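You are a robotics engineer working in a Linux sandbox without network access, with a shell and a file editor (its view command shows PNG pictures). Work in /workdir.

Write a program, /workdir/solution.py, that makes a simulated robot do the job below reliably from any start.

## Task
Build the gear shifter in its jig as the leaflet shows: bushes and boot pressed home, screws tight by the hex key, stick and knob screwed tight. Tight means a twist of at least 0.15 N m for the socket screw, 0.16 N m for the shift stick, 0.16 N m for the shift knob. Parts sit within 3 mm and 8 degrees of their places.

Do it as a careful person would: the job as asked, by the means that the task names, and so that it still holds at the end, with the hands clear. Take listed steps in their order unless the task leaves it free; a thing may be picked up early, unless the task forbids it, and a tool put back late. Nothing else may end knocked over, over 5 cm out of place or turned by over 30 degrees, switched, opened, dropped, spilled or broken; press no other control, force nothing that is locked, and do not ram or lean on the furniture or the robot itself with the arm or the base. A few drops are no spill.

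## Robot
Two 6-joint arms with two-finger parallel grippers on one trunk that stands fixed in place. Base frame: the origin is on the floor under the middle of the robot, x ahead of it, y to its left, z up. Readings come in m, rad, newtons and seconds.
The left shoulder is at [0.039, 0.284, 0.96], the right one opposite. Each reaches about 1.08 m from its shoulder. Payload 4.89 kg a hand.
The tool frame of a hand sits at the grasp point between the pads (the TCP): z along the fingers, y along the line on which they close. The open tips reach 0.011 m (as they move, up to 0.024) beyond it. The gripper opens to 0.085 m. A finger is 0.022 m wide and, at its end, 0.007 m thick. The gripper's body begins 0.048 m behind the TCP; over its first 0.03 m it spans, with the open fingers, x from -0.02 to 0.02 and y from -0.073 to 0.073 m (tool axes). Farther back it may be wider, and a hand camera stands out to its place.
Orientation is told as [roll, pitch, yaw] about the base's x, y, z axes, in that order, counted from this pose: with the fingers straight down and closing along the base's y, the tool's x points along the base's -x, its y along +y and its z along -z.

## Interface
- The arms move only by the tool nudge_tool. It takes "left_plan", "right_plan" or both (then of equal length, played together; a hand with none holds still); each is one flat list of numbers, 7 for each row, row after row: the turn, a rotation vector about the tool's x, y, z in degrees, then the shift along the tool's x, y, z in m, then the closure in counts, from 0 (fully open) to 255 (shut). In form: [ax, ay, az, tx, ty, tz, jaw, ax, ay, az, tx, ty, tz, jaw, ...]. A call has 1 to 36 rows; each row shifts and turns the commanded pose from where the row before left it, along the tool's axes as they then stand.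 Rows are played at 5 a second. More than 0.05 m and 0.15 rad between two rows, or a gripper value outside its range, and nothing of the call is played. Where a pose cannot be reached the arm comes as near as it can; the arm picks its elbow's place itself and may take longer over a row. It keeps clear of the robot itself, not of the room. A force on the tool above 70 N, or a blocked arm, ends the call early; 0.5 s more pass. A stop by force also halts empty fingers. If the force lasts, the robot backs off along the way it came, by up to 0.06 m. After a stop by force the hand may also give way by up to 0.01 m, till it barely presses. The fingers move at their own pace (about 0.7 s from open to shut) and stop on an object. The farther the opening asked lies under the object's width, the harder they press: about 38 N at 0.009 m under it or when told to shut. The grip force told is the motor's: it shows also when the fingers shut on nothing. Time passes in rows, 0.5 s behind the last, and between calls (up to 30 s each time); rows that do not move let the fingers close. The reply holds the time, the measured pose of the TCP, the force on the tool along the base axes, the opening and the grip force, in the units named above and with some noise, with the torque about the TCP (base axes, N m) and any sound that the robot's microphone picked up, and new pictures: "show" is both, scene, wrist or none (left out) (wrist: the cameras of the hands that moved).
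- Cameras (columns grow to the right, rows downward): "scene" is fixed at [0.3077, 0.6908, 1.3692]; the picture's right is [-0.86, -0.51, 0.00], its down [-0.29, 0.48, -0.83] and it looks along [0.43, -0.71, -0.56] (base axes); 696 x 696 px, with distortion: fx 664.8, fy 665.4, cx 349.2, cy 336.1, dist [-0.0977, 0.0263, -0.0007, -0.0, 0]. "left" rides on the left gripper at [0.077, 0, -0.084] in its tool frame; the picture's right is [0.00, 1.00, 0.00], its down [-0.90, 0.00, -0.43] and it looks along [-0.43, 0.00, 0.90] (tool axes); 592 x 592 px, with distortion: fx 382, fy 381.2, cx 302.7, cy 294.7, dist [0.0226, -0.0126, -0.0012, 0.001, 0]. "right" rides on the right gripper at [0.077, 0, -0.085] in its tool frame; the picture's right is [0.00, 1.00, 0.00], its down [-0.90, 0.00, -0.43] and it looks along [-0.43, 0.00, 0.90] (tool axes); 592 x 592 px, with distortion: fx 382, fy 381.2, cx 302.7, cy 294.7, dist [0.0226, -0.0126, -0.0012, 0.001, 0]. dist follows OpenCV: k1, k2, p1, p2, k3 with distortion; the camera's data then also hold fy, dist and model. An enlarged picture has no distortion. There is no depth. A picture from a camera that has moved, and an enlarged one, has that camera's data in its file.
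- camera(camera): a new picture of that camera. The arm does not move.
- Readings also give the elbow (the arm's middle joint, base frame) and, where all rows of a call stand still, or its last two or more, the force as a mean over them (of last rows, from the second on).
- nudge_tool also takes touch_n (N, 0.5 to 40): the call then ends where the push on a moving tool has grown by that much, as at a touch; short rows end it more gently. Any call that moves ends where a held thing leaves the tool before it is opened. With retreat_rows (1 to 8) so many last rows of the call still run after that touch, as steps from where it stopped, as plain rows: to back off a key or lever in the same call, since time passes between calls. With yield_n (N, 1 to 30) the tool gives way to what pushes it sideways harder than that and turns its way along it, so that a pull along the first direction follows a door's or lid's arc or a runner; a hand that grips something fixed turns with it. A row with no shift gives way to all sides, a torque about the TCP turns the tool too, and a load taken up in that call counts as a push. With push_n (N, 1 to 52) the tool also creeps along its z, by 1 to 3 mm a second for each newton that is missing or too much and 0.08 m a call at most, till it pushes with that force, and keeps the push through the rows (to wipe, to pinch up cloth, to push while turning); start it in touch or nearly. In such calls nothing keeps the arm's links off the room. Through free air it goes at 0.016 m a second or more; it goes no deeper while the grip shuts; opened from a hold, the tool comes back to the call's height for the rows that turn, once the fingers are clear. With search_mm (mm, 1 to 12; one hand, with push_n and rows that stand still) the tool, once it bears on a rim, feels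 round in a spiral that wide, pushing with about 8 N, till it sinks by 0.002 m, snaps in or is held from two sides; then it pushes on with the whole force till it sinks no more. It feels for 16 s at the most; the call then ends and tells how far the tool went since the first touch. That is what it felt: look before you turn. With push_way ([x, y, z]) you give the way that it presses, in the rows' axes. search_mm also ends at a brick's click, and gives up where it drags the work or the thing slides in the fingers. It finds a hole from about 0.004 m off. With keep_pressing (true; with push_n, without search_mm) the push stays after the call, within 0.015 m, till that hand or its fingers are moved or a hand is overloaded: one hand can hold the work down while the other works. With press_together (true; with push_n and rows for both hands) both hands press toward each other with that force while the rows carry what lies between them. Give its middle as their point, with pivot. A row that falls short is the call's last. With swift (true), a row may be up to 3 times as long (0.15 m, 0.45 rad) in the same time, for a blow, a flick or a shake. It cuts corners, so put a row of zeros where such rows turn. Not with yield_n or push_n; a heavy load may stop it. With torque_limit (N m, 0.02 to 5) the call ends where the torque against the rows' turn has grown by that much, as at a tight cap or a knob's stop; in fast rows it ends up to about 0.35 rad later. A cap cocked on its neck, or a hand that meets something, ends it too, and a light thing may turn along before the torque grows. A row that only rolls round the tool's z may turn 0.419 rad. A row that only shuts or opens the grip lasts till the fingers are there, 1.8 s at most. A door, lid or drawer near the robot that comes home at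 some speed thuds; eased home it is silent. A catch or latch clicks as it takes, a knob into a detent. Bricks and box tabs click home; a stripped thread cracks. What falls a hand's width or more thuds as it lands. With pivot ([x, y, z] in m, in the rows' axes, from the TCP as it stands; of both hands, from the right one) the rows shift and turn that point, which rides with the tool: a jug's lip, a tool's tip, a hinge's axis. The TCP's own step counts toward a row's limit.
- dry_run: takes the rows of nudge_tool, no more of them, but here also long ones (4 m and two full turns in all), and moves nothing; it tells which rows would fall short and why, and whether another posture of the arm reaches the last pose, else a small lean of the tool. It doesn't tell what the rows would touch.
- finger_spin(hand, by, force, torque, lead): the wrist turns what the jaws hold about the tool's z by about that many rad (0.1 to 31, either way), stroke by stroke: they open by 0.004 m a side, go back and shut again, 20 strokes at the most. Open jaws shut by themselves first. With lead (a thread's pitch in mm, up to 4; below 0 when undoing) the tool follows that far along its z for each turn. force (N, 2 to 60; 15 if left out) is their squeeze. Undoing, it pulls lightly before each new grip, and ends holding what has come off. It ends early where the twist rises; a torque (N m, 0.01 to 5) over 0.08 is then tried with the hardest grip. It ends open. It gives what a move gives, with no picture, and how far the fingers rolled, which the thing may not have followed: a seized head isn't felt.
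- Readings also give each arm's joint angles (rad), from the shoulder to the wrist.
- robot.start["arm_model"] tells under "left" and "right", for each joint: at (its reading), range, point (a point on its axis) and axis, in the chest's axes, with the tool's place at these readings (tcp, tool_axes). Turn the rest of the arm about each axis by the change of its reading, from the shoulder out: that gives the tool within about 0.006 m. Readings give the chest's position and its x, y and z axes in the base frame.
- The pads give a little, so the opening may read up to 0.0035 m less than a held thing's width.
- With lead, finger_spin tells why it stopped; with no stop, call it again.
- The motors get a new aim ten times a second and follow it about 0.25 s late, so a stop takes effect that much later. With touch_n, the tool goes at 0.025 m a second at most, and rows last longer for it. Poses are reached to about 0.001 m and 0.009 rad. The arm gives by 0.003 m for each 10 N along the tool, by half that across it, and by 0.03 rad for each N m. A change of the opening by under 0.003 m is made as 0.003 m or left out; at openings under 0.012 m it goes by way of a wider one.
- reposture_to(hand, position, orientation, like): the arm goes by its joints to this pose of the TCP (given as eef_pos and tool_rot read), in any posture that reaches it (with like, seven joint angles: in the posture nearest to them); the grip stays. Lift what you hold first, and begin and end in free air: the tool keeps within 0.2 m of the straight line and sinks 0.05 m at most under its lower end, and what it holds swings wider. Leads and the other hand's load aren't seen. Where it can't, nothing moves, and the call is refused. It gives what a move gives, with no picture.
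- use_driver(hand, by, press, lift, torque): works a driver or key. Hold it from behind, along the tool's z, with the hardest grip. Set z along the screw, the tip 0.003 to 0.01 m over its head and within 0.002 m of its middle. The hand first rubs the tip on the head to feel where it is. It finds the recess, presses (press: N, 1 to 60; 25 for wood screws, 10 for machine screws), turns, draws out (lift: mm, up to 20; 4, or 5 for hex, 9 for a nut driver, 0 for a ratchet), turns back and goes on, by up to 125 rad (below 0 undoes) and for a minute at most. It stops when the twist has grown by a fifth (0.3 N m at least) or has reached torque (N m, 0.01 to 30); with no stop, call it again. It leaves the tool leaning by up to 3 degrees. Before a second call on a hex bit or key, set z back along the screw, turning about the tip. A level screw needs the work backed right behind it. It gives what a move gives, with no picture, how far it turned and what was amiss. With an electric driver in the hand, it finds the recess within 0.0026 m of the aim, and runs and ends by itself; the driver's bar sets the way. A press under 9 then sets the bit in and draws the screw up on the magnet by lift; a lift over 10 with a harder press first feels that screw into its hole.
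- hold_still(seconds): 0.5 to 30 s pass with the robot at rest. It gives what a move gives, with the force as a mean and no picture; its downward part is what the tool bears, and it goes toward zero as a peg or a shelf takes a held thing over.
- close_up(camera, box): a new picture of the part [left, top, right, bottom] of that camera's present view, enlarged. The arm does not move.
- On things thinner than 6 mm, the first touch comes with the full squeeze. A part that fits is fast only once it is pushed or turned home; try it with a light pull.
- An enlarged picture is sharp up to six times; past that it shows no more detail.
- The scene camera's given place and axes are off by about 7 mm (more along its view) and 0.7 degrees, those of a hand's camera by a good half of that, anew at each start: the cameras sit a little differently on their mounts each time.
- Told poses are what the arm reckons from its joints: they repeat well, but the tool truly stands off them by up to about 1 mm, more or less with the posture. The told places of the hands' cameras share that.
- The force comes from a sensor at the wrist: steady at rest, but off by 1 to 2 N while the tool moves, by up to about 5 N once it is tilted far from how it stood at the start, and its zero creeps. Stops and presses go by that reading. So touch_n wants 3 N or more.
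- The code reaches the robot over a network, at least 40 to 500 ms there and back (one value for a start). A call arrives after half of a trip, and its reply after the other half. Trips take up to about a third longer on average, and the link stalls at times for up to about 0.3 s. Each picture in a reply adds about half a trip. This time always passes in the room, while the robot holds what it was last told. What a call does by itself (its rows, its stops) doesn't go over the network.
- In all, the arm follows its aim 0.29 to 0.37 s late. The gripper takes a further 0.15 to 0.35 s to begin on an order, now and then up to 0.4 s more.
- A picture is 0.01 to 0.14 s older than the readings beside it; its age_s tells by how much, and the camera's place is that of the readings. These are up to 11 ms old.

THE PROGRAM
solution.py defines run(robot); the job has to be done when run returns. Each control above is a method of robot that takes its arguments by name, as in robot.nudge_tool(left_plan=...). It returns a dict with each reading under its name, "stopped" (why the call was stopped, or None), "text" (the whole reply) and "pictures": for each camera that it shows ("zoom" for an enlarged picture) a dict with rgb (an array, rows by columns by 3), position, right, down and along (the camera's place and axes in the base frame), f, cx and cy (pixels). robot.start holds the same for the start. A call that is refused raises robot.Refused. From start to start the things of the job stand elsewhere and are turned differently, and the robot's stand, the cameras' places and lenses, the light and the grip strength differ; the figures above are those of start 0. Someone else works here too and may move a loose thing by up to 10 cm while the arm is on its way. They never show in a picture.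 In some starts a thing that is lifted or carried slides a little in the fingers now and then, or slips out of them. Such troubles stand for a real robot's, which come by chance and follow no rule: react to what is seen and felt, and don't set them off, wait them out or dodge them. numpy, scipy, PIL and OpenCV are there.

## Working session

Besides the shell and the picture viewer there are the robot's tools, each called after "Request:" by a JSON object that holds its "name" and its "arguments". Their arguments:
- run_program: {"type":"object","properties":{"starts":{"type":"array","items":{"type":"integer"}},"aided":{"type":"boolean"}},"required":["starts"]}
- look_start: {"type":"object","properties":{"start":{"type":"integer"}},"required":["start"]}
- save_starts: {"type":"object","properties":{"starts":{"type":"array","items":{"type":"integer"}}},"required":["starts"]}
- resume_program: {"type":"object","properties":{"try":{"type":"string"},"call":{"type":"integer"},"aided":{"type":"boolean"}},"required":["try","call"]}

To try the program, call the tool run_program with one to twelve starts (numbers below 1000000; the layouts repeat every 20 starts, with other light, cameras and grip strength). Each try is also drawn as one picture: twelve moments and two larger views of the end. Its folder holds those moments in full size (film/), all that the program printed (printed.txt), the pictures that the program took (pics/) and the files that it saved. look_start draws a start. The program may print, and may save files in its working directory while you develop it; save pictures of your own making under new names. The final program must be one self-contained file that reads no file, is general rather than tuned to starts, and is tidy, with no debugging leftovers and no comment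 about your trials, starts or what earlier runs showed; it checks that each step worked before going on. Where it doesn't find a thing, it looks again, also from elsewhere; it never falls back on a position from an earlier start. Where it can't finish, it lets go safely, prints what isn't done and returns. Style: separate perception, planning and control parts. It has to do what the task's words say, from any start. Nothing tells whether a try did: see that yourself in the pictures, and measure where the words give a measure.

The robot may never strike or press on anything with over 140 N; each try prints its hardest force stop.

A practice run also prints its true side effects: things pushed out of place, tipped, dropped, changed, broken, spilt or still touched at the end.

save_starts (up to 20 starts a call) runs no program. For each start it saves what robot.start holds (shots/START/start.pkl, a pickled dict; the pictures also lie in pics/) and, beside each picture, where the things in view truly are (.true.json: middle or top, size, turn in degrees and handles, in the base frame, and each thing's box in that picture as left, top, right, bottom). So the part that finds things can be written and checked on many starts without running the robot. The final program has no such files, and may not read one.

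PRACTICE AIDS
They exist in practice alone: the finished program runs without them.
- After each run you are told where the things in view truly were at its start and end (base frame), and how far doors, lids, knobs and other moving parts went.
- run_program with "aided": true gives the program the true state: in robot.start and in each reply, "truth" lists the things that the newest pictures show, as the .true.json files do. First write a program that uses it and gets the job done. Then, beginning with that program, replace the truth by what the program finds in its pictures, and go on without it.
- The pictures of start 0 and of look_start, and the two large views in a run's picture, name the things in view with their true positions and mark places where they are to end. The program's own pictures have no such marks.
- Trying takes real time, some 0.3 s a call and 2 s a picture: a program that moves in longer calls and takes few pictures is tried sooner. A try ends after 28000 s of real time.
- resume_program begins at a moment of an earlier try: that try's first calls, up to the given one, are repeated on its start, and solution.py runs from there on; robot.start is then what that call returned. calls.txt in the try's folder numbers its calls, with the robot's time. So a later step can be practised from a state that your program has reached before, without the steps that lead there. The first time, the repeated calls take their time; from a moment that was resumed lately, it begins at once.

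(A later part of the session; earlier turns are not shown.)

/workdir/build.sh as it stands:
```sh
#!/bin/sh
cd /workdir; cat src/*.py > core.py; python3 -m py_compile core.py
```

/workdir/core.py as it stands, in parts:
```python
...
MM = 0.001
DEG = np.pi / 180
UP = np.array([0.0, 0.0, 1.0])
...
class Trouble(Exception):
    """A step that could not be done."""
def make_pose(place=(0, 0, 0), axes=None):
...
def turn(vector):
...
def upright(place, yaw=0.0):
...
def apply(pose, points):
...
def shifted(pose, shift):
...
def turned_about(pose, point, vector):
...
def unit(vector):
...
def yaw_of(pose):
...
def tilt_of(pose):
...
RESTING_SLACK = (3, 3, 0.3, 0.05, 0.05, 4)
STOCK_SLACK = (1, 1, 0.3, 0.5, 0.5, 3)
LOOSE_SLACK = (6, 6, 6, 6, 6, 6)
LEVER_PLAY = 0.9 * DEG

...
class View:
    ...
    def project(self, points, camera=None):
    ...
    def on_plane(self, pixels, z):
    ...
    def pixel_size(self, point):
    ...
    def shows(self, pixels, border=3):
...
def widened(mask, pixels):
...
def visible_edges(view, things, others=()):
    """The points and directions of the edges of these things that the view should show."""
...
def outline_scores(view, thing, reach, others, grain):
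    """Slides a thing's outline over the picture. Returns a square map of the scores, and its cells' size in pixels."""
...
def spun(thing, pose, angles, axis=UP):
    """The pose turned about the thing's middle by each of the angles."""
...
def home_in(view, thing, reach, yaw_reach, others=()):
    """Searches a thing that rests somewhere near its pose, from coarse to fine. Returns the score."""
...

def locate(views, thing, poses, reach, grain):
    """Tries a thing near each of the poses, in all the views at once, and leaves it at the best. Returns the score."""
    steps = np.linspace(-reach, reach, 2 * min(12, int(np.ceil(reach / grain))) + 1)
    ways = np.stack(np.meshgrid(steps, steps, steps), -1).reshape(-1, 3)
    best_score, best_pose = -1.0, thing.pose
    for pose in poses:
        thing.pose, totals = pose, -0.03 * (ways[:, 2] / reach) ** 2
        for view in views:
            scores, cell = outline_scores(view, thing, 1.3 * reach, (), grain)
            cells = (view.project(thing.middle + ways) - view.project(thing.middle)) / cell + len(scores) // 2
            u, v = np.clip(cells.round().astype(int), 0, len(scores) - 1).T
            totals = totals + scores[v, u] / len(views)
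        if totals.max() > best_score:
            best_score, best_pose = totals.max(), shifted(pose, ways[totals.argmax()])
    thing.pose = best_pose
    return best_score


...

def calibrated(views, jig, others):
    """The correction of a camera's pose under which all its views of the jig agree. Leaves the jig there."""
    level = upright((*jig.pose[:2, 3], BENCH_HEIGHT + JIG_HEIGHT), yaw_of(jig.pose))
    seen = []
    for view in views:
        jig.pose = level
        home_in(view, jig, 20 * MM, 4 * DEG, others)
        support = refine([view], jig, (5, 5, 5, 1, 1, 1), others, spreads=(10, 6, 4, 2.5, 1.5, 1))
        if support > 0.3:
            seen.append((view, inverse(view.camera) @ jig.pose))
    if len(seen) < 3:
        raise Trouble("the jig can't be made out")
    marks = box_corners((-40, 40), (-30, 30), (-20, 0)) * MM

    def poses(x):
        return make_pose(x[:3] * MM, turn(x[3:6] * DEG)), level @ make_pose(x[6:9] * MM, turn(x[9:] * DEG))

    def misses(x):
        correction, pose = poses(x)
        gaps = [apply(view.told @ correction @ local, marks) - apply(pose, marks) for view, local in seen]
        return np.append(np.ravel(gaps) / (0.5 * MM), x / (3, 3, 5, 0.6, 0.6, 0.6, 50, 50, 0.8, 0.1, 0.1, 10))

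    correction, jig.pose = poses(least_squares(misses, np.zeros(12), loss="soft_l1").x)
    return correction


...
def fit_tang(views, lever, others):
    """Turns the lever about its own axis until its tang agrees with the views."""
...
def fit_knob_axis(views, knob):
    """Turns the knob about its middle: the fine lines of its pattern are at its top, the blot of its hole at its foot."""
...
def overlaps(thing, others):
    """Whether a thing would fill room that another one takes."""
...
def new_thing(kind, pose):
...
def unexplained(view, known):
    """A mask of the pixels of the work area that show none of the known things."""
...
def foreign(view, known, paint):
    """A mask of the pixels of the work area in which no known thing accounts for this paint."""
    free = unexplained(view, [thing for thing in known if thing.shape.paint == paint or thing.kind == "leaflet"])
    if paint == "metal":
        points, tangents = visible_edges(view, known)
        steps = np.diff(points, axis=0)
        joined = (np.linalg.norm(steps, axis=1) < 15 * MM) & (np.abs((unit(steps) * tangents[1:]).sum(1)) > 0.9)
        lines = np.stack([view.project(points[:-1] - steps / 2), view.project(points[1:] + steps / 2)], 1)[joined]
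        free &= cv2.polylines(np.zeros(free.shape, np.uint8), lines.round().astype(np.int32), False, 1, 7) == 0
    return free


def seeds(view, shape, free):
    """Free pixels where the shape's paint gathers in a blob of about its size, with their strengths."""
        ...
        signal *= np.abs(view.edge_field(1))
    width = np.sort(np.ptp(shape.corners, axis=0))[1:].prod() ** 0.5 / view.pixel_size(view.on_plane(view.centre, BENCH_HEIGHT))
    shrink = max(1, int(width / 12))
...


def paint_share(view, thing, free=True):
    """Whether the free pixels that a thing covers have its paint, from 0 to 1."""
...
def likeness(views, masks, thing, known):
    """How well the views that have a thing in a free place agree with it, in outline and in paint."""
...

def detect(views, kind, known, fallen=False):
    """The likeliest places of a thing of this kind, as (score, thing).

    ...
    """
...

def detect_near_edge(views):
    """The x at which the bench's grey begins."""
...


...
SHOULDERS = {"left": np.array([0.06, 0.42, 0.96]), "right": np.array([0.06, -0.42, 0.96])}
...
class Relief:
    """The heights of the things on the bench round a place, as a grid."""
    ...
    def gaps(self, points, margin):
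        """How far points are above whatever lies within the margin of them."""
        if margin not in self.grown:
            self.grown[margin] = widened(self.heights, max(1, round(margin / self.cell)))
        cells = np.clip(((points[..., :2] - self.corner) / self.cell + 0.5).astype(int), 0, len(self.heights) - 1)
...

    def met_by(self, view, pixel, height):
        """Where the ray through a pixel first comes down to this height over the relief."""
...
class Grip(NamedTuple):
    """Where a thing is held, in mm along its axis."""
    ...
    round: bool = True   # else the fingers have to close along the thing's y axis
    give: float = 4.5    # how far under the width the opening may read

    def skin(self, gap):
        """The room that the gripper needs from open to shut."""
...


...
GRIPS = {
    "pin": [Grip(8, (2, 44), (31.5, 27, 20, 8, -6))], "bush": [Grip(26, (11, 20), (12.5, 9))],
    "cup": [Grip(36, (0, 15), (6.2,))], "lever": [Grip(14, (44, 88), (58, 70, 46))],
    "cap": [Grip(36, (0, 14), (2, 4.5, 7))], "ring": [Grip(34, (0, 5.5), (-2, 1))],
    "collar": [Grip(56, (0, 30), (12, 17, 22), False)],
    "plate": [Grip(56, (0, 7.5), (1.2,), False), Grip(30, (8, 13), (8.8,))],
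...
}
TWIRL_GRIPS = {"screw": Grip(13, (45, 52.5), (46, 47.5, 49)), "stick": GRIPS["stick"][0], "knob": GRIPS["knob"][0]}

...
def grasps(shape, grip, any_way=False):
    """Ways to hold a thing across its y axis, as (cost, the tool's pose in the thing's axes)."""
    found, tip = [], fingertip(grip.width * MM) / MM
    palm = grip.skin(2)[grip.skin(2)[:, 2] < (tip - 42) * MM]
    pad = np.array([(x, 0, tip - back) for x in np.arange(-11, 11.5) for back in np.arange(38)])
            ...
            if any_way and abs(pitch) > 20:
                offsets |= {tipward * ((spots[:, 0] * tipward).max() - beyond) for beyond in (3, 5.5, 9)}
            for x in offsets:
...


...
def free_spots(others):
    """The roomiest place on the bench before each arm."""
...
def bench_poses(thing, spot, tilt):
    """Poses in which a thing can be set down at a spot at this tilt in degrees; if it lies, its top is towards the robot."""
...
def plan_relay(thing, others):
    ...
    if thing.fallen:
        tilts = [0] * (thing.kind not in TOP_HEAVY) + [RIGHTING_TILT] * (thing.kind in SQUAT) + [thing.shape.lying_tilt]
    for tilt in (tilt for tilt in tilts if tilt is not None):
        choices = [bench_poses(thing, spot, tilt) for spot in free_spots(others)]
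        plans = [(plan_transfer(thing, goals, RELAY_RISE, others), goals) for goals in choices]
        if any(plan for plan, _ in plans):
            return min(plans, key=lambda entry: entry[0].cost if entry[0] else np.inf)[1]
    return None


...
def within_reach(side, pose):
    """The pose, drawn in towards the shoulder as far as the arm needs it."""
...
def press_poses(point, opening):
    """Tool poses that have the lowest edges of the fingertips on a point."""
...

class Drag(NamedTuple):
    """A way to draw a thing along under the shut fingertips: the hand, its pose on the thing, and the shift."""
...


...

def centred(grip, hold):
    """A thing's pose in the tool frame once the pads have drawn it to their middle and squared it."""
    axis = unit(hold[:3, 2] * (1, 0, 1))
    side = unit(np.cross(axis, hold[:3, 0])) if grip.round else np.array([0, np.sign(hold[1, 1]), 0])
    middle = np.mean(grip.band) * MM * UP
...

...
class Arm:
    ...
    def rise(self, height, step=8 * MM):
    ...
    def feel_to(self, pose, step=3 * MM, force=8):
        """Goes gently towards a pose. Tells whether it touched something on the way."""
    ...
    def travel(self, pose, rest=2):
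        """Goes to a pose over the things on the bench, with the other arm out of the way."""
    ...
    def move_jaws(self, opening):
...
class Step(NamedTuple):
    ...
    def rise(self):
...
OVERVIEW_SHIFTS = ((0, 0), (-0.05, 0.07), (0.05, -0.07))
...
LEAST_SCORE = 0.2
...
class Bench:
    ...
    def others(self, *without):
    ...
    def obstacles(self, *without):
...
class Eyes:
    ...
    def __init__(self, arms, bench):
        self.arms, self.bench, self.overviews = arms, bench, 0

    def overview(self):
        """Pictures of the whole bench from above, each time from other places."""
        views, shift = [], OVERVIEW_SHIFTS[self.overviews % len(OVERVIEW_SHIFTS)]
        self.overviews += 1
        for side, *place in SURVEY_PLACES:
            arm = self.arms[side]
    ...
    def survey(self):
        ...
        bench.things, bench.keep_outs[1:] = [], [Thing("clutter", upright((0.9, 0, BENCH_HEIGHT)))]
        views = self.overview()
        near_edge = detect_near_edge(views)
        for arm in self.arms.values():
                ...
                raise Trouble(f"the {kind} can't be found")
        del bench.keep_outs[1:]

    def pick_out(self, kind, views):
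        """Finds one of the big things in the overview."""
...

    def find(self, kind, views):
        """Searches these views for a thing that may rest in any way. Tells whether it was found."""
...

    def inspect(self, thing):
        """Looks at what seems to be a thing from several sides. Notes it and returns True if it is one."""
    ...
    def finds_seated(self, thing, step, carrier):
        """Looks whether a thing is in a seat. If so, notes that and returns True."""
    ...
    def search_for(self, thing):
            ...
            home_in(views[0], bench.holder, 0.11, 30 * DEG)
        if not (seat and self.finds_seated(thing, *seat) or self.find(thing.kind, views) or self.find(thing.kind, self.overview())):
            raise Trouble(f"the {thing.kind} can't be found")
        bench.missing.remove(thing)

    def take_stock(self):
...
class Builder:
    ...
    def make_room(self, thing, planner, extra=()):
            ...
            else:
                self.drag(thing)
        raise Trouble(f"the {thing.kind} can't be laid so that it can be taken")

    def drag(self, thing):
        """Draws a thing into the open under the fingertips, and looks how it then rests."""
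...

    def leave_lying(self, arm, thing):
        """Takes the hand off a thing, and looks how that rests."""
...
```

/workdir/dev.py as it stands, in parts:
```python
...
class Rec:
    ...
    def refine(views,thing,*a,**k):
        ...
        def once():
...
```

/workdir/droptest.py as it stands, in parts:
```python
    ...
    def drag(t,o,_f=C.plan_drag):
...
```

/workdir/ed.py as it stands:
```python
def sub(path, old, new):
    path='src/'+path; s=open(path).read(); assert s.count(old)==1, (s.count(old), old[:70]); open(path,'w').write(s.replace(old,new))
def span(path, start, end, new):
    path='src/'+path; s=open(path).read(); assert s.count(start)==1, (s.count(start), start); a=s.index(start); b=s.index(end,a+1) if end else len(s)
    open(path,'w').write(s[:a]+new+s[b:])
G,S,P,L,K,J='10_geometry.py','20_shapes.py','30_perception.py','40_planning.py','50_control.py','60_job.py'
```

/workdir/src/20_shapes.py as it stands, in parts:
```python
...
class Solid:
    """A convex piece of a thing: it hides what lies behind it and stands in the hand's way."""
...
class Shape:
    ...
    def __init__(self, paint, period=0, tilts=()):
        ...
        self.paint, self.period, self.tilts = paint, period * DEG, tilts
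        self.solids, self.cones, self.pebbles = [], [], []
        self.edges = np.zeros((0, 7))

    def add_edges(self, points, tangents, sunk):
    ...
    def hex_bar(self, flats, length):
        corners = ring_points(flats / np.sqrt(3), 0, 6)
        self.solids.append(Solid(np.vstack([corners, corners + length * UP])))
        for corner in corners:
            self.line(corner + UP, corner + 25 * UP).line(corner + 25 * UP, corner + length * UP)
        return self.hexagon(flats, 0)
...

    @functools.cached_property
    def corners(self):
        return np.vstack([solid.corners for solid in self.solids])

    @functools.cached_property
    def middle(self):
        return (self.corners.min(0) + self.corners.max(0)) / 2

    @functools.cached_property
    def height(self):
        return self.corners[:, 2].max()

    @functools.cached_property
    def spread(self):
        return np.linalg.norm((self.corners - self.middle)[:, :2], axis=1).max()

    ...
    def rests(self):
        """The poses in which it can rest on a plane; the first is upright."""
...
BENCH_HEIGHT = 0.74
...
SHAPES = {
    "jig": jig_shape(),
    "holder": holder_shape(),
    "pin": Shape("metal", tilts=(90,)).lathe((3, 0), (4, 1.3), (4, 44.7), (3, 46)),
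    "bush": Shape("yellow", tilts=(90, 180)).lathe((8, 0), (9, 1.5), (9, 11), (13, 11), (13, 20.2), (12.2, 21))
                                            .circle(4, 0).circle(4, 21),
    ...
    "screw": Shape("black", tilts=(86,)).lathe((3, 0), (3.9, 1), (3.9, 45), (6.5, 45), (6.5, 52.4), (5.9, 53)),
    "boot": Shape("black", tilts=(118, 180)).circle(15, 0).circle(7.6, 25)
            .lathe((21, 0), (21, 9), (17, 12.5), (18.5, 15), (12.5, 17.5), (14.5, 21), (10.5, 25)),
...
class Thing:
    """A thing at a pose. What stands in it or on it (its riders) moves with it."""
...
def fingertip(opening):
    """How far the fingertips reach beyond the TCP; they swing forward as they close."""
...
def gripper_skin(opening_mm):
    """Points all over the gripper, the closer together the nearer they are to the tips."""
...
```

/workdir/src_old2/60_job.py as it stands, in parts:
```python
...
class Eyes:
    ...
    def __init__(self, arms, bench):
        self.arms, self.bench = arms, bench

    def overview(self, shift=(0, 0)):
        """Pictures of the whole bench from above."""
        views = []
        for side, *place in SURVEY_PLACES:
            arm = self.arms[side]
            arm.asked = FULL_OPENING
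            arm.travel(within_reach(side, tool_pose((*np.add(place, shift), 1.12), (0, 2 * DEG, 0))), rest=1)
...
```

View /tmp/m.png

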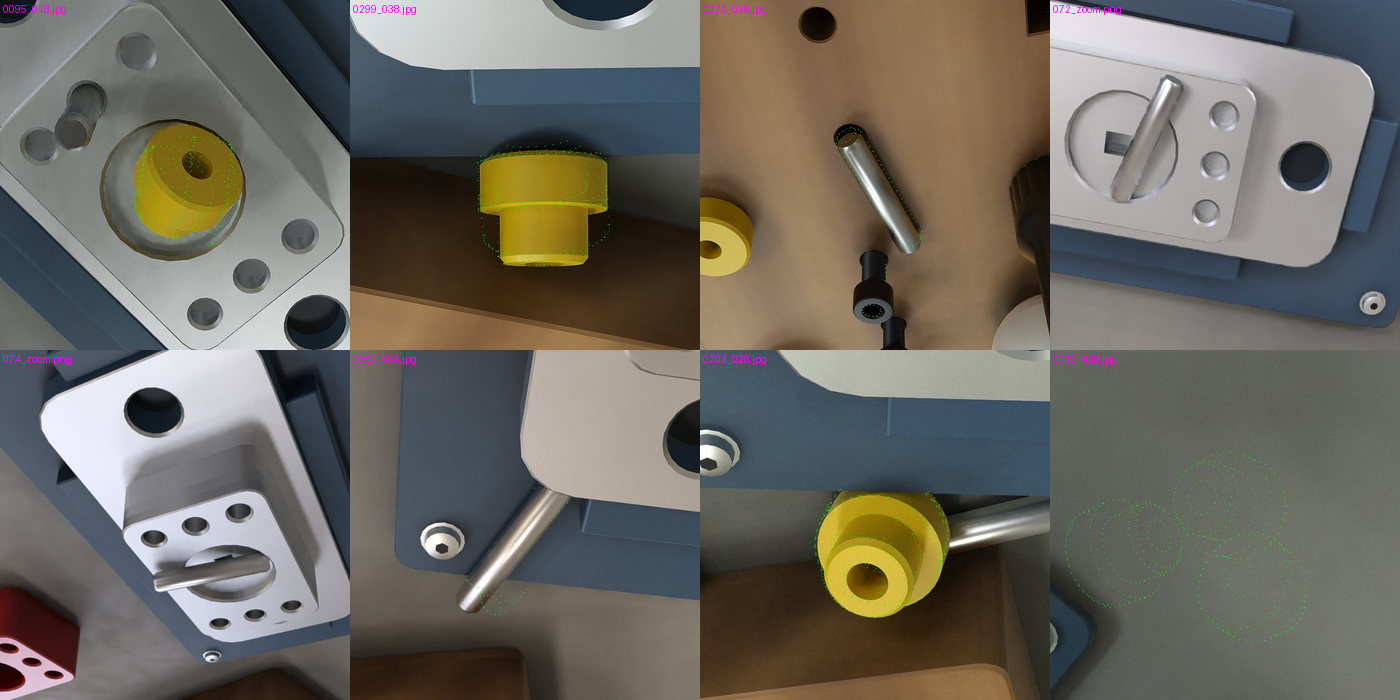

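```bash
cd /workdir; f(){ python dl.py 022_start$1 $2 200 | grep -v "False\|slipped" | cut -c1-125 | awk '!(/TRUTH/ && seen[$0]++)' | head -$3; }; f 6 6 16; f 6 7 24; f 10 6 9; f 10 7 18
```

```text
#295 TASK plate
#295  plan plate left 2.3 w56 gap6.0 [ 0 -18 -51]
#301 DROP plate row 11 of 19 at [855 79 891]
    TRUTH plate [836.0, 139.0, 756.0], yaw: 99.0, tilt: 12
#315  > fit_resting plate 0.76 mid [836.1 138 749.1] tilt 168
#315  plan plate None
#315  plan drag (left, array([-10., 49., 0]))
#327  > fit_resting plate 0.31 mid [831.1 172.8 740.7] tilt 148
    TRUTH plate [836.0, 142.0, 756.0], yaw: 99.0, tilt: 12
#327 plate: the plate did not stay where it was put
#348  > fit_resting plate 0.78 mid [836.1 140.6 748.9] tilt 168
#348  plan plate None
#348  plan boot None
#348  plan boot left 0.6 w42 gap6.0 [ 0 -6 -10]
#348  plan plate None
#348  plan drag (left, array([-6., 40., 0]))
#394 TASK boot
#394  plan boot left 1.6 w42 gap6.0 [ 0 -12 0]
#400 DROP boot row 8 of 18 at [913 133 896]
    TRUTH boot [925.0, 216.0, 753.0], yaw: -107.0, tilt: 180
#413  > fit_resting boot 0.70 mid [925.1 216.4 752.5] tilt 180
#413  plan boot None
#413  plan boot left 2.0 w42 gap6.0 [ 0 -30 -6]
#423  > lower boot -1.8
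#431  > fit_resting boot 0.17 mid [736.3 258.6 759.3] tilt 14
    TRUTH boot [721.0, 275.0, 756.0], yaw: 88.0, tilt: 126
#431 boot: the boot did not stay where it was put
#443  > fit_resting boot 0.62 mid [721.5 275.5 755.7] tilt 126
#443  plan boot None
#443  plan boot left 3.9 w42 gap6.0 [ 0 42 -33]
#453  > lower boot -1.1
#461  > fit_resting boot 0.70 mid [748.9 250.2 752.4] tilt 0
    TRUTH boot [749.0, 250.0, 752.0], yaw: 46.0, tilt: 0
#461  plan boot left 1.6 w42 gap6.0 [ 0 -12 -0]
#471  > lower boot 4.2
#473  > work_in boot 4.1
#475  > work_in boot 4.0
#480  > lower boot 6.7
#482  > work_in boot 1.4
#485  > fit_height boot 5.0 score 0.37
#234 TASK plate
#234  plan plate left 4.5 w30 gap6.0 [ 0 -18 -41]
#241 DROP plate row 5 of 19 at [966 185 891]
    TRUTH plate [980.0, 225.0, 747.0], yaw: 65.0, tilt: 0
#254  > fit_resting plate 0.76 mid [979.3 225.5 740.5] tilt 180
#254  plan plate None
#254  plan drag None
#254 plate: the plate lies out of the fingers reach
#264  plan plate None
#276 TASK boot
#276  plan boot left 1.3 w42 gap6.0 [ 0 -18 0]
#283 DROP boot row 9 of 19 at [839 88 896]
    TRUTH boot [849.0, 177.0, 753.0], yaw: 152.0, tilt: 180
#297  > fit_resting boot 0.65 mid [848.4 177 752.6] tilt 179
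#297  plan boot None
#297  plan boot right 2.0 w42 gap6.0 [ -0 -29 36]
#297  plan boot left 2.0 w42 gap6.0 [ -1 -29 -4]
#297  plan boot right 2.0 w42 gap6.0 [ -0 -29 36]
#308  > lower boot -0.8
#316  > fit_resting boot 0.62 mid [ 706.4 -239.6 753.1] tilt 180
    TRUTH boot [707.0, -238.0, 753.0], yaw: 150.0, tilt: 180
#316  plan boot None
#316  plan boot right 2.0 w42 gap6.0 [ -0 -30 8]
#316  plan boot left 2.0 w42 gap6.0 [ -0 -30 -32]
#316  plan boot right 2.0 w42 gap6.0 [ -0 -30 8]
#326  > lower boot 5.8
#334  > fit_resting boot 0.51 mid [ 710.5 -211.6 752.4] tilt 179
```

```bash
cd /workdir; f(){ python dl.py 022_start$1 $2 300 | grep -v "False\|slipped\|None" | cut -c1-110 | awk '!(/TRUTH/ && seen[$0]++)' | head -$3; }; f 7 5 14; f 7 7 9; f 3 8 22; f 18 6 14; f 4 6 10; f 12 5 10
```

```text
#91 TASK screw
#91  plan screw right 1.2 w13 gap6.0 [ -0 -12 35]
#98 DROP screw row 7 of 15 at [830 -41 869]
    TRUTH screw [806.0, -68.0, 750.0], yaw: 64.0, tilt: 76
#105  > detect screw True [0.35 [832 -6 803] 6, 0.34 [806 -70 749] 73, 0.32 [835 -6 846] 9, 0.32 [799 -69 767]
#112  > fit_resting screw 0.11 mid [836.4 1.5 799.2] tilt 12
#119  > fit_resting screw 0.54 mid [806.2 -69.4 749 ] tilt 76
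#119  plan drag (right, array([-118., 21., 0]))
#131  > fit_resting screw 0.48 mid [778.4 -70.4 744.6] tilt 86
    TRUTH screw [778.0, -69.0, 745.0], yaw: 67.0, tilt: 86
#131  plan drag (right, array([-84., 33., 0]))
#143  > fit_resting screw 0.57 mid [776.9 -69.9 744.7] tilt 86
    TRUTH screw [777.0, -68.0, 745.0], yaw: 68.0, tilt: 86
#143  plan drag (right, array([-84., 32., 0]))
#259 TASK screw
#259  plan screw right 1.2 w13 gap6.0 [ -0 -12 -65]
#265 DROP screw row 3 of 19 at [ 780 -226 870]
    TRUTH screw [767.0, -276.0, 789.0], yaw: -116.0, tilt: 47
#272  > detect screw True [0.24 [878 -28 776] 22, 0.18 [ 770 -283 777] 86, 0.12 [808 -41 786] 9, 0.11 [819 -90
#278  > fit_resting screw 0.04 mid [866.7 -16.2 766.7] tilt 0
#288  > detect screw True [0.44 [818 118 797] 20, 0.35 [768 344 784] 10, 0.13 [814 -29 779] 18, 0.05 [770 348 
#295  > fit_resting screw 0.09 mid [819 124 791.9] tilt 15
#302  > fit_resting screw 0.01 mid [758.7 346.8 792.1] tilt 9
#333 TASK screw
#333  plan screw right 0.8 w13 gap6.0 [ 0 -12 -1]
#339 DROP screw row 6 of 18 at [ 814 -196 870]
    TRUTH screw [812.0, -232.0, 779.0], yaw: -34.0, tilt: 86
#346  > detect screw True [0.57 [ 813 -233 778] 86, 0.33 [882 -60 786] 14, 0.33 [882 -60 785] 14, 0.14 [824 -7
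#353  > fit_resting screw 0.60 mid [ 813.8 -233.1 779.3] tilt 85
#353  plan screw right 5.5 w13 gap6.0 [ 0 19 60]
#379  > fit_height screw -4.0 score 0.19
#381  > fit_height screw 0.0 score 0.30
    TRUTH screw [888.0, -12.0, 826.0], yaw: -59.0, tilt: 85
#381  > detect screw True [0.45 [890 -13 826] 86, 0.44 [890 -13 827] 86, 0.32 [861 -61 791] 29, 0.26 [868 -20 
#387  > fit_resting screw 0.66 mid [889.6 -12.6 826.7] tilt 85
#387  plan screw left 7.8 w13 gap3.5 [ 10 11 -149]
#398  > lower screw -0.5
#406  > fit_resting screw 0.56 mid [722.3 369.3 741.9] tilt 86
    TRUTH screw [721.0, 370.0, 745.0], yaw: 92.0, tilt: 86
#406  plan screw left 0.6 w13 gap6.0 [ 0 -2 1]
#416  > lower screw -2.1
#424  > fit_resting screw 0.57 mid [720.2 369.8 741.4] tilt 86
    TRUTH screw [719.0, 370.0, 745.0], yaw: 91.0, tilt: 86
#424  plan screw left 0.6 w13 gap6.0 [ 0 -2 -0]
#434  > lower screw -2.3
#125 TASK screw
#125  plan screw right 1.7 w13 gap6.0 [ -0 -18 51]
#131 DROP screw row 3 of 19 at [ 921 -223 884]
    TRUTH screw [921.0, -289.0, 779.0], yaw: -21.0, tilt: 85
#138  > detect screw True [0.39 [884 -72 793] 22, 0.22 [ 919 -283 813] 6, 0.19 [880 -84 763] 77, 0.18 [880 -85
#145  > fit_resting screw 0.10 mid [881.5 -82.2 801 ] tilt 79
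#152  > fit_resting screw 0.19 mid [ 930.5 -280.9 815.2] tilt 98
#162  > detect screw True [0.44 [861 9 852] 31, 0.28 [897 65 750] 63, 0.24 [ 920 -290 777] 90, 0.16 [908 -91 7
#168  > fit_resting screw 0.11 mid [869.2 5.1 848.7] tilt 34
#175  > fit_resting screw 0.00 mid [877.6 78.3 753.3] tilt 17
#181  > fit_resting screw 0.65 mid [ 920.1 -288.4 778.2] tilt 85
#181  plan drag (right, array([ 0., 50., 0]))
#193  > fit_resting screw 0.00 mid [ 930.6 -227 784.2] tilt 17
    TRUTH screw [922.0, -286.0, 779.0], yaw: -22.0, tilt: 85

#432 TASK pin
#432  plan pin left 1.0 w8 gap6.0 [ -0 -18 -49]
#439 DROP pin row 4 of 14 at [828 -80 827]
    TRUTH pin [774.0, -79.0, 744.0], yaw: -11.0, tilt: 90
#448  > fit_resting pin 0.56 mid [1080.2 121.1 777.4] tilt 135
#448  plan pin left 4.4 w8 gap6.0 [ -0 -45 0]
#450  plan pin left 3.8 w8 gap6.0 [ -9 -39 2]
#455 pin: the pin could not be gripped
#470  > detect pin True [0.44 [884 65 782] 48, 0.40 [1101 119 767] 71, 0.39 [1099 119 764] 28, 0.38 [1099 118 
#476  > fit_resting pin 0.21 mid [881.8 57.2 776 ] tilt 130
```

```bash
cd /workdir
cat > /tmp/e2.py <<'EOF'
from ed import *
# ---- shapes
sub(S,'''        self.solids, self.cones, self.pebbles = [], [], []
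''','''        self.solids, self.cones, self.pebbles = [], [], []
        self.bare = 0    # so many of the first solids don't have the paint
''')
sub(S,'''        self.solids.append(Solid(np.vstack([corners, corners + length * UP])))
''','''        self.solids.append(Solid(np.vstack([corners, corners + length * UP])))
        self.bare += 1
''')
sub(S,'''    @functools.cached_property
    def height(self):''','''    @functools.cached_property
    def blot(self):
        """The middle and the width of the part that has the paint."""
        corners = np.vstack([solid.corners for solid in self.solids[self.bare:]])
        return (corners.min(0) + corners.max(0)) / 2, np.sort(np.ptp(corners, axis=0))[1:].prod() ** 0.5

    @functools.cached_property
    def body(self):
        """Points all along its sides."""
        ends = [np.split(solid.corners, 2) for solid in self.solids]
        points = np.vstack([np.linspace(low, high, int(np.abs(high - low).max() / (7 * MM)) + 2).reshape(-1, 3) for low, high in ends])
        return np.unique(points.round(5), axis=0)

    @functools.cached_property
    def height(self):''')
sub(S,'tilts=(118, 180)','tilts=(124, 180)')
# ---- perception
span(P,'def locate(views','def calibrated(','''def locate(views, thing, poses, reach, grain, ground):
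    """Tries a thing near each of the poses, at rest on the ground, in all the views at once.

    Leaves it at the best, and returns the score.
    """
    steps = np.linspace(-reach, reach, 2 * min(12, int(np.ceil(reach / grain))) + 1)
    flat = np.stack(np.meshgrid(steps, steps, 0.0), -1).reshape(-1, 3)
    best_score, best_pose = -1.0, thing.pose
    for pose in poses:
        body = apply(pose, thing.shape.body)
        drops = ground.gaps(body + flat[:, None], -2 * MM).min(1) - GROUND_LEVELS[:, None]
        ways = (flat - np.minimum(drops, body[:, 2].min() - BENCH_HEIGHT)[..., None] * UP).reshape(-1, 3)
        thing.pose, totals = pose, np.repeat(-0.01 * np.abs(GROUND_LEVELS) / MM, len(flat))
        for view in views:
            scores, cell = outline_scores(view, thing, 1.3 * reach + 3 * MM, (), grain)
            cells = (view.project(thing.middle + ways) - view.project(thing.middle)) / cell + len(scores) // 2 + 1
            u, v = np.clip(cells.round().astype(int), 0, len(scores) + 1).T
            totals = totals + np.pad(scores, 1)[v, u] / len(views)
        if totals.max() > best_score:
            best_score, best_pose = totals.max(), shifted(pose, ways[totals.argmax()])
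    thing.pose = best_pose
    return best_score


def fit_fallen(views, thing, reach, ground, thorough):
    """Searches a thing that may rest at any slant, with its paint near where that is now. Returns the likeliest poses."""
    shape, (blot, _) = thing.shape, thing.shape.blot
    place, radius = apply(thing.pose, blot), np.linalg.norm(shape.corners - blot, axis=1).max()
    grain = np.clip(radius / 16, 1.2 * MM if thorough else 2 * MM, 3.5 * MM)
    step, leans = 2 * grain / radius, (0, -15, 15, -30, 30, -45, 45)[:1 if not thorough else 7 if radius < 40 * MM else 5]
    finds = []
    for tilt in sorted({tilt + lean for tilt in (0, *shape.tilts) for lean in leans if 0 <= tilt + lean <= 180}):
        spread = 1.0 if shape.period and shape.spread > 20 * MM else max(np.sin(tilt * DEG), 1e-3)
        turns = [upright((0, 0, 0), yaw)[:3, :3] @ turn([tilt * DEG, 0, 0]) for yaw in np.arange(0, 2 * np.pi, step / spread)]
        poses = [make_pose(place - axes @ blot, axes) for axes in turns]
        finds.append((locate(views, thing, poses, reach, grain, ground), thing.pose))
    polished = []
    for _, thing.pose in sorted(finds, key=lambda find: -find[0])[:3 if thorough else 2]:
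        for fineness, spans in ((1, (2 * step, 16 * DEG, 36 * DEG)), (0.55, (1.5 * step,) * 3))[:1 + thorough]:
            for number, span in enumerate(spans):
                across = unit(np.cross(UP, thing.pose[:3, 2 if abs(thing.pose[2, 2]) < 0.7 else 0]))
                axis = (UP, across, np.cross(UP, across))[number]
                count = int(np.ceil(span / (fineness * step))) if shape.period or abs(axis @ thing.pose[:3, 2]) < 0.95 else 0
                poses = spun(thing, thing.pose, np.arange(-count, count + 1) * fineness * step, axis)
                score = locate(views, thing, poses, 4 * fineness * grain, fineness * grain, ground)
        polished.append((score, thing.pose))
    return [pose for _, pose in sorted(polished, key=lambda find: -find[0])]


def ground_under(things, centre, half):
    """The relief of what a thing may come to rest on."""
    return Relief([thing for thing in things if thing.kind != "leaflet"], centre, half)


def fit_resting(views, thing, others):
    """Finds where and how a thing rests, from near views and its rough place. Returns how sure that is, from 0 to 1."""
    known, paint, fits = [other for other in others if other is not thing], thing.shape.paint, []
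    focused = [view.focused(paint, foreign(view, known, paint)) for view in views]
    ground = ground_under(known, thing.middle, 0.25)
    for thing.pose in fit_fallen(focused, thing, 16 * MM, ground, thorough=True):
        slack, pixel = FALLEN_SLACK, views[0].pixel_size(thing.middle)
        if tilt_of(thing.pose) < 6 * DEG and abs(thing.pose[2, 3] - BENCH_HEIGHT) < 4 * MM:
            thing.pose, slack = upright((*thing.middle[:2], BENCH_HEIGHT), yaw_of(thing.pose)), RESTING_SLACK
        refine(views, thing, slack, others, spreads=np.geomspace(max(0.8 * MM / pixel, 1.5), 1.5, 3))
        if thing.kind == "lever":
            fit_tang(views, thing, others)
        support = refine(views, thing, (0.3,) * 6, others, spreads=(1.5, 1))
        sunk = -ground.gaps(apply(thing.pose, thing.shape.body), -2 * MM).min()
        if 0 < sunk < 3.5 * MM:    # its shadow makes it seem lower than it is
            thing.pose = shifted(thing.pose, sunk * UP)
        fits.append((support * np.mean([paint_share(view, thing) for view in views]) * (not overlaps(thing, known)), thing.pose))
    sureness, thing.pose = max(fits, key=lambda fit: fit[0])
    if thing.kind == "knob":
        fit_knob_axis(views, thing)
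    if thing.kind == "pin" and thing.fallen and thing.pose[0, 2] > 0:    # its ends are alike; the near one is the handier top
        thing.pose = turned_about(thing.pose, thing.middle, np.pi * thing.pose[:3, 0])
    return sureness


''')
sub(P,'LOOSE_SLACK = (6, 6, 6, 6, 6, 6)\n','''FALLEN_SLACK = (3, 3, 1, 4, 4, 4)
GROUND_LEVELS = np.array([0, -2.5, -5, 2.5, 5]) * MM    # a thing may sink into a hole, or lie on what isn't known
''')
sub(P,'''    if paint == "metal":
        points, tangents = visible_edges(view, known)''','''    if paint == "metal" and known:
        points, tangents = visible_edges(view, known)''')
sub(P,'''def seeds(view, shape, free):''','''def changed(view, before):
    """A mask of the pixels in and round whatever differs from an earlier view from nearly the same place."""
    pixels = before.project(np.dstack([view.spots, np.full(view.spots.shape[:2], BENCH_HEIGHT)])).astype(np.float32)
    now, then = (cv2.GaussianBlur(np.sqrt(shown.rgb.astype(np.float32) + 8), (0, 0), 1.0) for shown in (view, before))
    then = cv2.remap(then, pixels[..., 0], pixels[..., 1], cv2.INTER_LINEAR, borderMode=cv2.BORDER_REPLICATE)
    then *= np.median((now / then)[::4, ::4], axis=(0, 1))
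    excess = np.maximum(now - widened(then, 1), -now - widened(-then, 1)).max(2)
    return widened((cv2.medianBlur(excess, 3) > 0.5).astype(np.uint8), 5) > 0


def seeds(view, shape, free):''')
sub(P,'''    width = np.sort(np.ptp(shape.corners, axis=0))[1:].prod() ** 0.5 / view''','''    width = shape.blot[1] / view''')
span(P,'def detect(views','def detect_near_edge','''def blots(views, masks, shape, ground):
    """The places where a shape's paint gathers, the likeliest first, with the views that show them."""
    spots = [(strength, view, pixel) for view, free in zip(views, masks) for strength, pixel in seeds(view, shape, free)]
    tried = np.zeros((0, 3))
    for _, view, pixel in sorted(spots, key=lambda spot: -spot[0]):
        place = ground.met_by(view, pixel, 10 * MM)
        if np.count_nonzero(np.linalg.norm(tried - place, axis=1) < 0.4 * np.ptp(shape.corners, axis=0).max() + 10 * MM) < 2:
            tried = np.vstack([tried, place])
            yield view, pixel


def likeliest(things, views, masks, known):
    """The first few of these things as (score, thing), the best first."""
    found = []
    for thing in itertools.islice(things, 10):
        if not overlaps(thing, known):
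            found.append((likeness(views, masks, thing, known), thing))
            if found[-1][0] > 0.62:
                break
    return sorted(found, key=lambda find: -find[0])


def detect(views, kind, known):
    """The likeliest places of a thing of this kind that stands upright on the bench, as (score, thing)."""
    shape, masks = SHAPES[kind], [unexplained(view, known) for view in views]
    middle = apply(shape.rests[0], shape.middle)

    def fitted(view, pixel):
        thing = new_thing(kind, shifted(shape.rests[0], view.on_plane(pixel, BENCH_HEIGHT + middle[2]) - middle))
        home_in(view, thing, 0.4 * np.ptp(shape.corners, axis=0).max() + 8 * MM, shape.period / 2, known)
        return thing

    return likeliest(itertools.starmap(fitted, blots(views, masks, shape, ground_under([], (0.85, 0), 0.1))), views, masks, known)


def detect_fallen(views, masks, kind, known):
    """The likeliest places of a thing of this kind that rests in any way on anything, where the masks leave room."""
    shape, ground = SHAPES[kind], ground_under(known, (0.85, 0), 0.6)
    focused = [view.focused(shape.paint, free) for view, free in zip(views, masks)]
    height = np.ptp(shape.corners, axis=0).min() / 2

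    def fitted(view, pixel):
        place = ground.met_by(view, pixel, height)
        thing = Thing(kind, make_pose(place - shape.blot[0]))
        beside = [other for other in focused if other.shows(other.project(place), 10)] or [view]
        thing.pose = fit_fallen(beside, thing, 0.4 * shape.blot[1] + 12 * MM, ground, thorough=False)[0]
        return thing

    return likeliest(itertools.starmap(fitted, blots(focused, masks, shape, ground)), views, masks, known)


''')
# ---- planning
sub(L,'''        """How far points are above whatever lies within the margin of them."""
        if margin not in self.grown:
            self.grown[margin] = widened(self.heights, max(1, round(margin / self.cell)))''','''        """How far points are above whatever lies within the margin of them; a margin below 0 shrinks the things."""
        if margin not in self.grown:
            sign = np.float32(np.sign(margin))
            self.grown[margin] = sign * widened(sign * self.heights, max(1, round(abs(margin) / self.cell)))''')
sub(L,'''    give: float = 4.5    # how far under the width the opening may read
''','''    give: float = 4.5    # how far under the width the opening may read
    by_ends: bool = False    # the fingers close along the axis, which serves to take a lying thing out of a corner
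''')
sub(L,'''TWIRL_GRIPS = {''','''for stubby in ("pin", "bush", "cup", "cap", "screw"):
    GRIPS[stubby].append(Grip(SHAPES[stubby].height / MM, (0, SHAPES[stubby].height / MM), (), by_ends=True))
TWIRL_GRIPS = {''')
sub(L,'''    """Ways to hold a thing across its y axis, as (cost, the tool's pose in the thing's axes)."""
    found, tip = [], fingertip(grip.width * MM) / MM
''','''    """Ways to hold a thing, as (cost, the tool's pose in the thing's axes). The fingers close along its y axis or by its ends."""
    found, tip = [], fingertip(grip.width * MM) / MM
    if grip.by_ends:
        return [(abs(x) / 8 + 3 / beyond, make_pose(np.array([x, tip - beyond, grip.width / 2]) * MM, turn([90 * DEG, 0, 0])))
                for x in (-9, -5, 0, 5, 9) for beyond in (2.5, 6) if any_way]
''')
sub(L,'for beyond in (3, 5.5, 9)}','for beyond in (2.5, 5, 9)}')
sub(L,'''[thing.shape.lying_tilt]
    for tilt in (tilt for tilt in tilts if tilt is not None):
        choices = [bench_poses(thing, spot, tilt) for spot in free_spots(others)]''','''[thing.shape.lying_tilt]
    spots = free_spots(others)
    if 180 in thing.shape.tilts and all(np.linalg.norm(spot - thing.middle) > 0.05 for spot in spots):
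        tilts.append(180)
    for tilt in (tilt for tilt in tilts if tilt is not None):
        choices = [bench_poses(thing, spot, tilt) for spot in spots]''')
span(L,'class Drag(NamedTuple):','def centred(','''class Shove(NamedTuple):
    """A way to push a thing along with the shut fingertips: the hand, its pose behind the thing, and the shift."""
    cost: float
    side: str
    start: np.ndarray
    way: np.ndarray


def plan_shove(thing, others):
    """The best way to push a hemmed-in thing into the open, or None."""
    relief, with_it = Relief(others, thing.middle, 0.45), Relief([thing, *others], thing.middle)
    body, skin, best = apply(thing.pose, thing.shape.body), gripper_skin(0), None
    for angle in np.arctan2(thing.pose[1, 2], thing.pose[0, 2]) + np.arange(0, 360, 22.5) * DEG:
        way = upright((0, 0, 0), angle)[:3, 0]
        along = (body - thing.middle) @ way
        rear = body[along < along.min() + 5 * MM]
        spot = thing.middle + way * (along.min() - 14 * MM)
        poses = press_poses(np.array([*spot[:2], max(rear[:, 2].min() + 2 * MM, rear[:, 2].mean() - 6 * MM)]), 0.0)
        for side in SHOULDERS:
            costs = with_it.costs(side, poses, skin, 30 * MM)
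            starts, costs = poses[costs.argsort()[:30]], np.sort(costs)[:30]
            for length in np.arange(10, 160, 10) * MM:
                there, pushed = relief.costs(side, make_pose(length * way) @ starts, skin, 30 * MM), body + (length - 5 * MM) * way
                costs = np.maximum(costs, there)
                if np.isinf(costs.min()) or relief.gaps(pushed, -2 * MM).min() < min(relief.gaps(body, -2 * MM).min(), 0) - 2 * MM:
                    break
                cramped = sum(relief.gaps(pushed, room * MM).min() < -2 * MM for room in (8, 16, 24, 32))
                totals = 0.3 * costs + there + 3 * cramped + 25 * length
                if length > 25 * MM and totals.min() < (best.cost if best else np.inf):
                    best = Shove(totals.min(), side, starts[totals.argmin()], length * way)
    return best


''')
sub(L,'''    axis = unit(hold[:3, 2] * (1, 0, 1))
    side =''','''    axis = np.array([0, np.sign(hold[1, 2]), 0]) if grip.by_ends else unit(hold[:3, 2] * (1, 0, 1))
    side =''')
# ---- job
span(J,'    def drag(self, thing):','    def leave_lying','''    def shove(self, thing):
        """Pushes a thing into the open with the fingertips, and looks how it then rests."""
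        plan = thing.carrier is None and plan_shove(thing, self.bench.obstacles(thing))
        if not plan:
            raise Trouble(f"the {thing.kind} lies out of the fingers' reach")
        arm = self.arms[plan.side]
        arm.move_jaws(0)
        arm.travel(within_reach(arm.side, shifted(plan.start, 30 * MM * UP)))
        if arm.feel_to(plan.start, force=5):
            arm.rise(1 * MM)
        arm.feel_to(shifted(arm.pose, plan.way), 5 * MM, force=6)
        thing.pose = shifted(thing.pose, (arm.pose - plan.start)[:3, 3] * (1, 1, 0) - 5 * MM * unit(plan.way))
        self.leave_lying(arm, thing)

''')
sub(J,'self.drag(thing)','self.shove(thing)')
sub(J,'''        self.arms, self.bench, self.overviews = arms, bench, 0

    def overview(self):
        """Pictures of the whole bench from above, each time from other places."""
        views, shift = [], OVERVIEW_SHIFTS[self.overviews % len(OVERVIEW_SHIFTS)]
        self.overviews += 1
''','''        self.arms, self.bench = arms, bench
        self.shifts = itertools.cycle(OVERVIEW_SHIFTS)
        self.first_views, self.first_shift, self.first_places = [], None, {}

    def overview(self, shift=None):
        """Pictures of the whole bench from above; each time from other places, unless their shift is given."""
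        views, shift = [], shift or next(self.shifts)
''')
sub(J,'''        views = self.overview()
        near_edge =''','''        self.first_shift = next(self.shifts)
        views = self.first_views = self.overview(self.first_shift)
        near_edge =''')
sub(J,'''        del bench.keep_outs[1:]
''','''        del bench.keep_outs[1:]
        self.first_places = {thing: thing.middle for thing in bench.others() if thing.kind != "leaflet"}
''')
span(J,'    def find(self, kind, views):','    def inspect(self','''    def find(self, kind, views, earlier=None):
        """Searches these views for a thing that may rest in any way. Tells whether it was found.

        With earlier views from the same places, it is sought only where something has changed.
        """
        known, paint, tried = self.bench.others(), SHAPES[kind].paint, []
        moved = [thing for thing in known if np.linalg.norm(thing.middle - self.first_places.get(thing, 0)) > 4 * MM]

        def candidates():
            if earlier:
                masks = [foreign(view, moved, paint) & changed(view, before) for view, before in zip(views, earlier)]
            else:
                yield from detect(views, kind, known)[:1]
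                masks = [foreign(view, known, paint) for view in views]
            yield from detect_fallen(views, masks, kind, known)

        for score, thing in candidates():
            if score > (0.5 if earlier else 1) * LEAST_SCORE and len(tried) < 4 and all(
                    np.linalg.norm(thing.middle - place) > 20 * MM for place in tried):
                tried.append(thing.middle)
                if self.inspect(thing):
                    return True
        return False

''')
sub(J,'''        if not (seat and self.finds_seated(thing, *seat) or self.find(thing.kind, views) or self.find(thing.kind, self.overview())):
''','''        if not (seat and self.finds_seated(thing, *seat)
                or self.find(thing.kind, self.overview(self.first_shift), self.first_views)
                or self.find(thing.kind, views) or self.find(thing.kind, self.overview())):
''')
EOF
python /tmp/e2.py && ./build.sh && grep -n "LOOSE_SLACK\|overviews" src/*.py dev.py; sed -n 1,30p t12.py | head -24
```

```text
dev.py:94:    job.__dict__.setdefault('undone',['x']); job.bench.__dict__.setdefault('missing',[]); job.eyes.__dict__.setdefault('overviews',1)
# offline planner check on all layouts
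from dv import *
import sys
def layout(s):
    fn=f'/tmp/layout{s}.pkl'
    if not os.path.exists(fn):
        T=truth(s); st=pickle.load(open(f'shots/{s}/start.pkl','rb'))
        views=[View(st['pictures'][c],Optics()) for c in('left','right')]
        L=detect_leaflet(views); out=[('leaflet',L.pose)] if L else []
        sv=[View(st['pictures']['scene'],Optics())]
        f=sorted(detect(views,'jig',[])+detect(sv,'jig',[]),key=lambda x:-x[0]); out.append(('jig',f[0][1].pose))
        a=np.array(T['ring'][0]['centre']); b=np.array(T['stick'][0]['centre'])
        d=b-a; yaw=np.arctan2(d[1],d[0])-np.arctan2(108,-85)
        P=upright((0,0,0),yaw); P[:3,3]=a-apply(P,np.array([12.5,-48,0])*MM); P[2,3]=BENCH_HEIGHT+0.034
        out.append(('holder',P))
        for k in LOOSE_KINDS:
            t=T[k][0]; c=np.array(t['centre'])
            if t.get('tilt',0)>30:
                R=turn(UP*np.radians(t.get('yaw',t.get('turn',0))))@turn([0,np.radians(t['tilt']),0]); out.append((k,make_pose(c-R@SHAPES[k].middle,R))); print(t)
            else: out.append((k,upright((c[0],c[1],BENCH_HEIGHT),np.radians(t.get('yaw',t.get('turn',0))))))
        pickle.dump(out,open(fn,'wb'))
    b=Bench()
    for k,p in pickle.load(open(fn,'rb')):
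        t=new_thing(k,p); b.enter(t)
```

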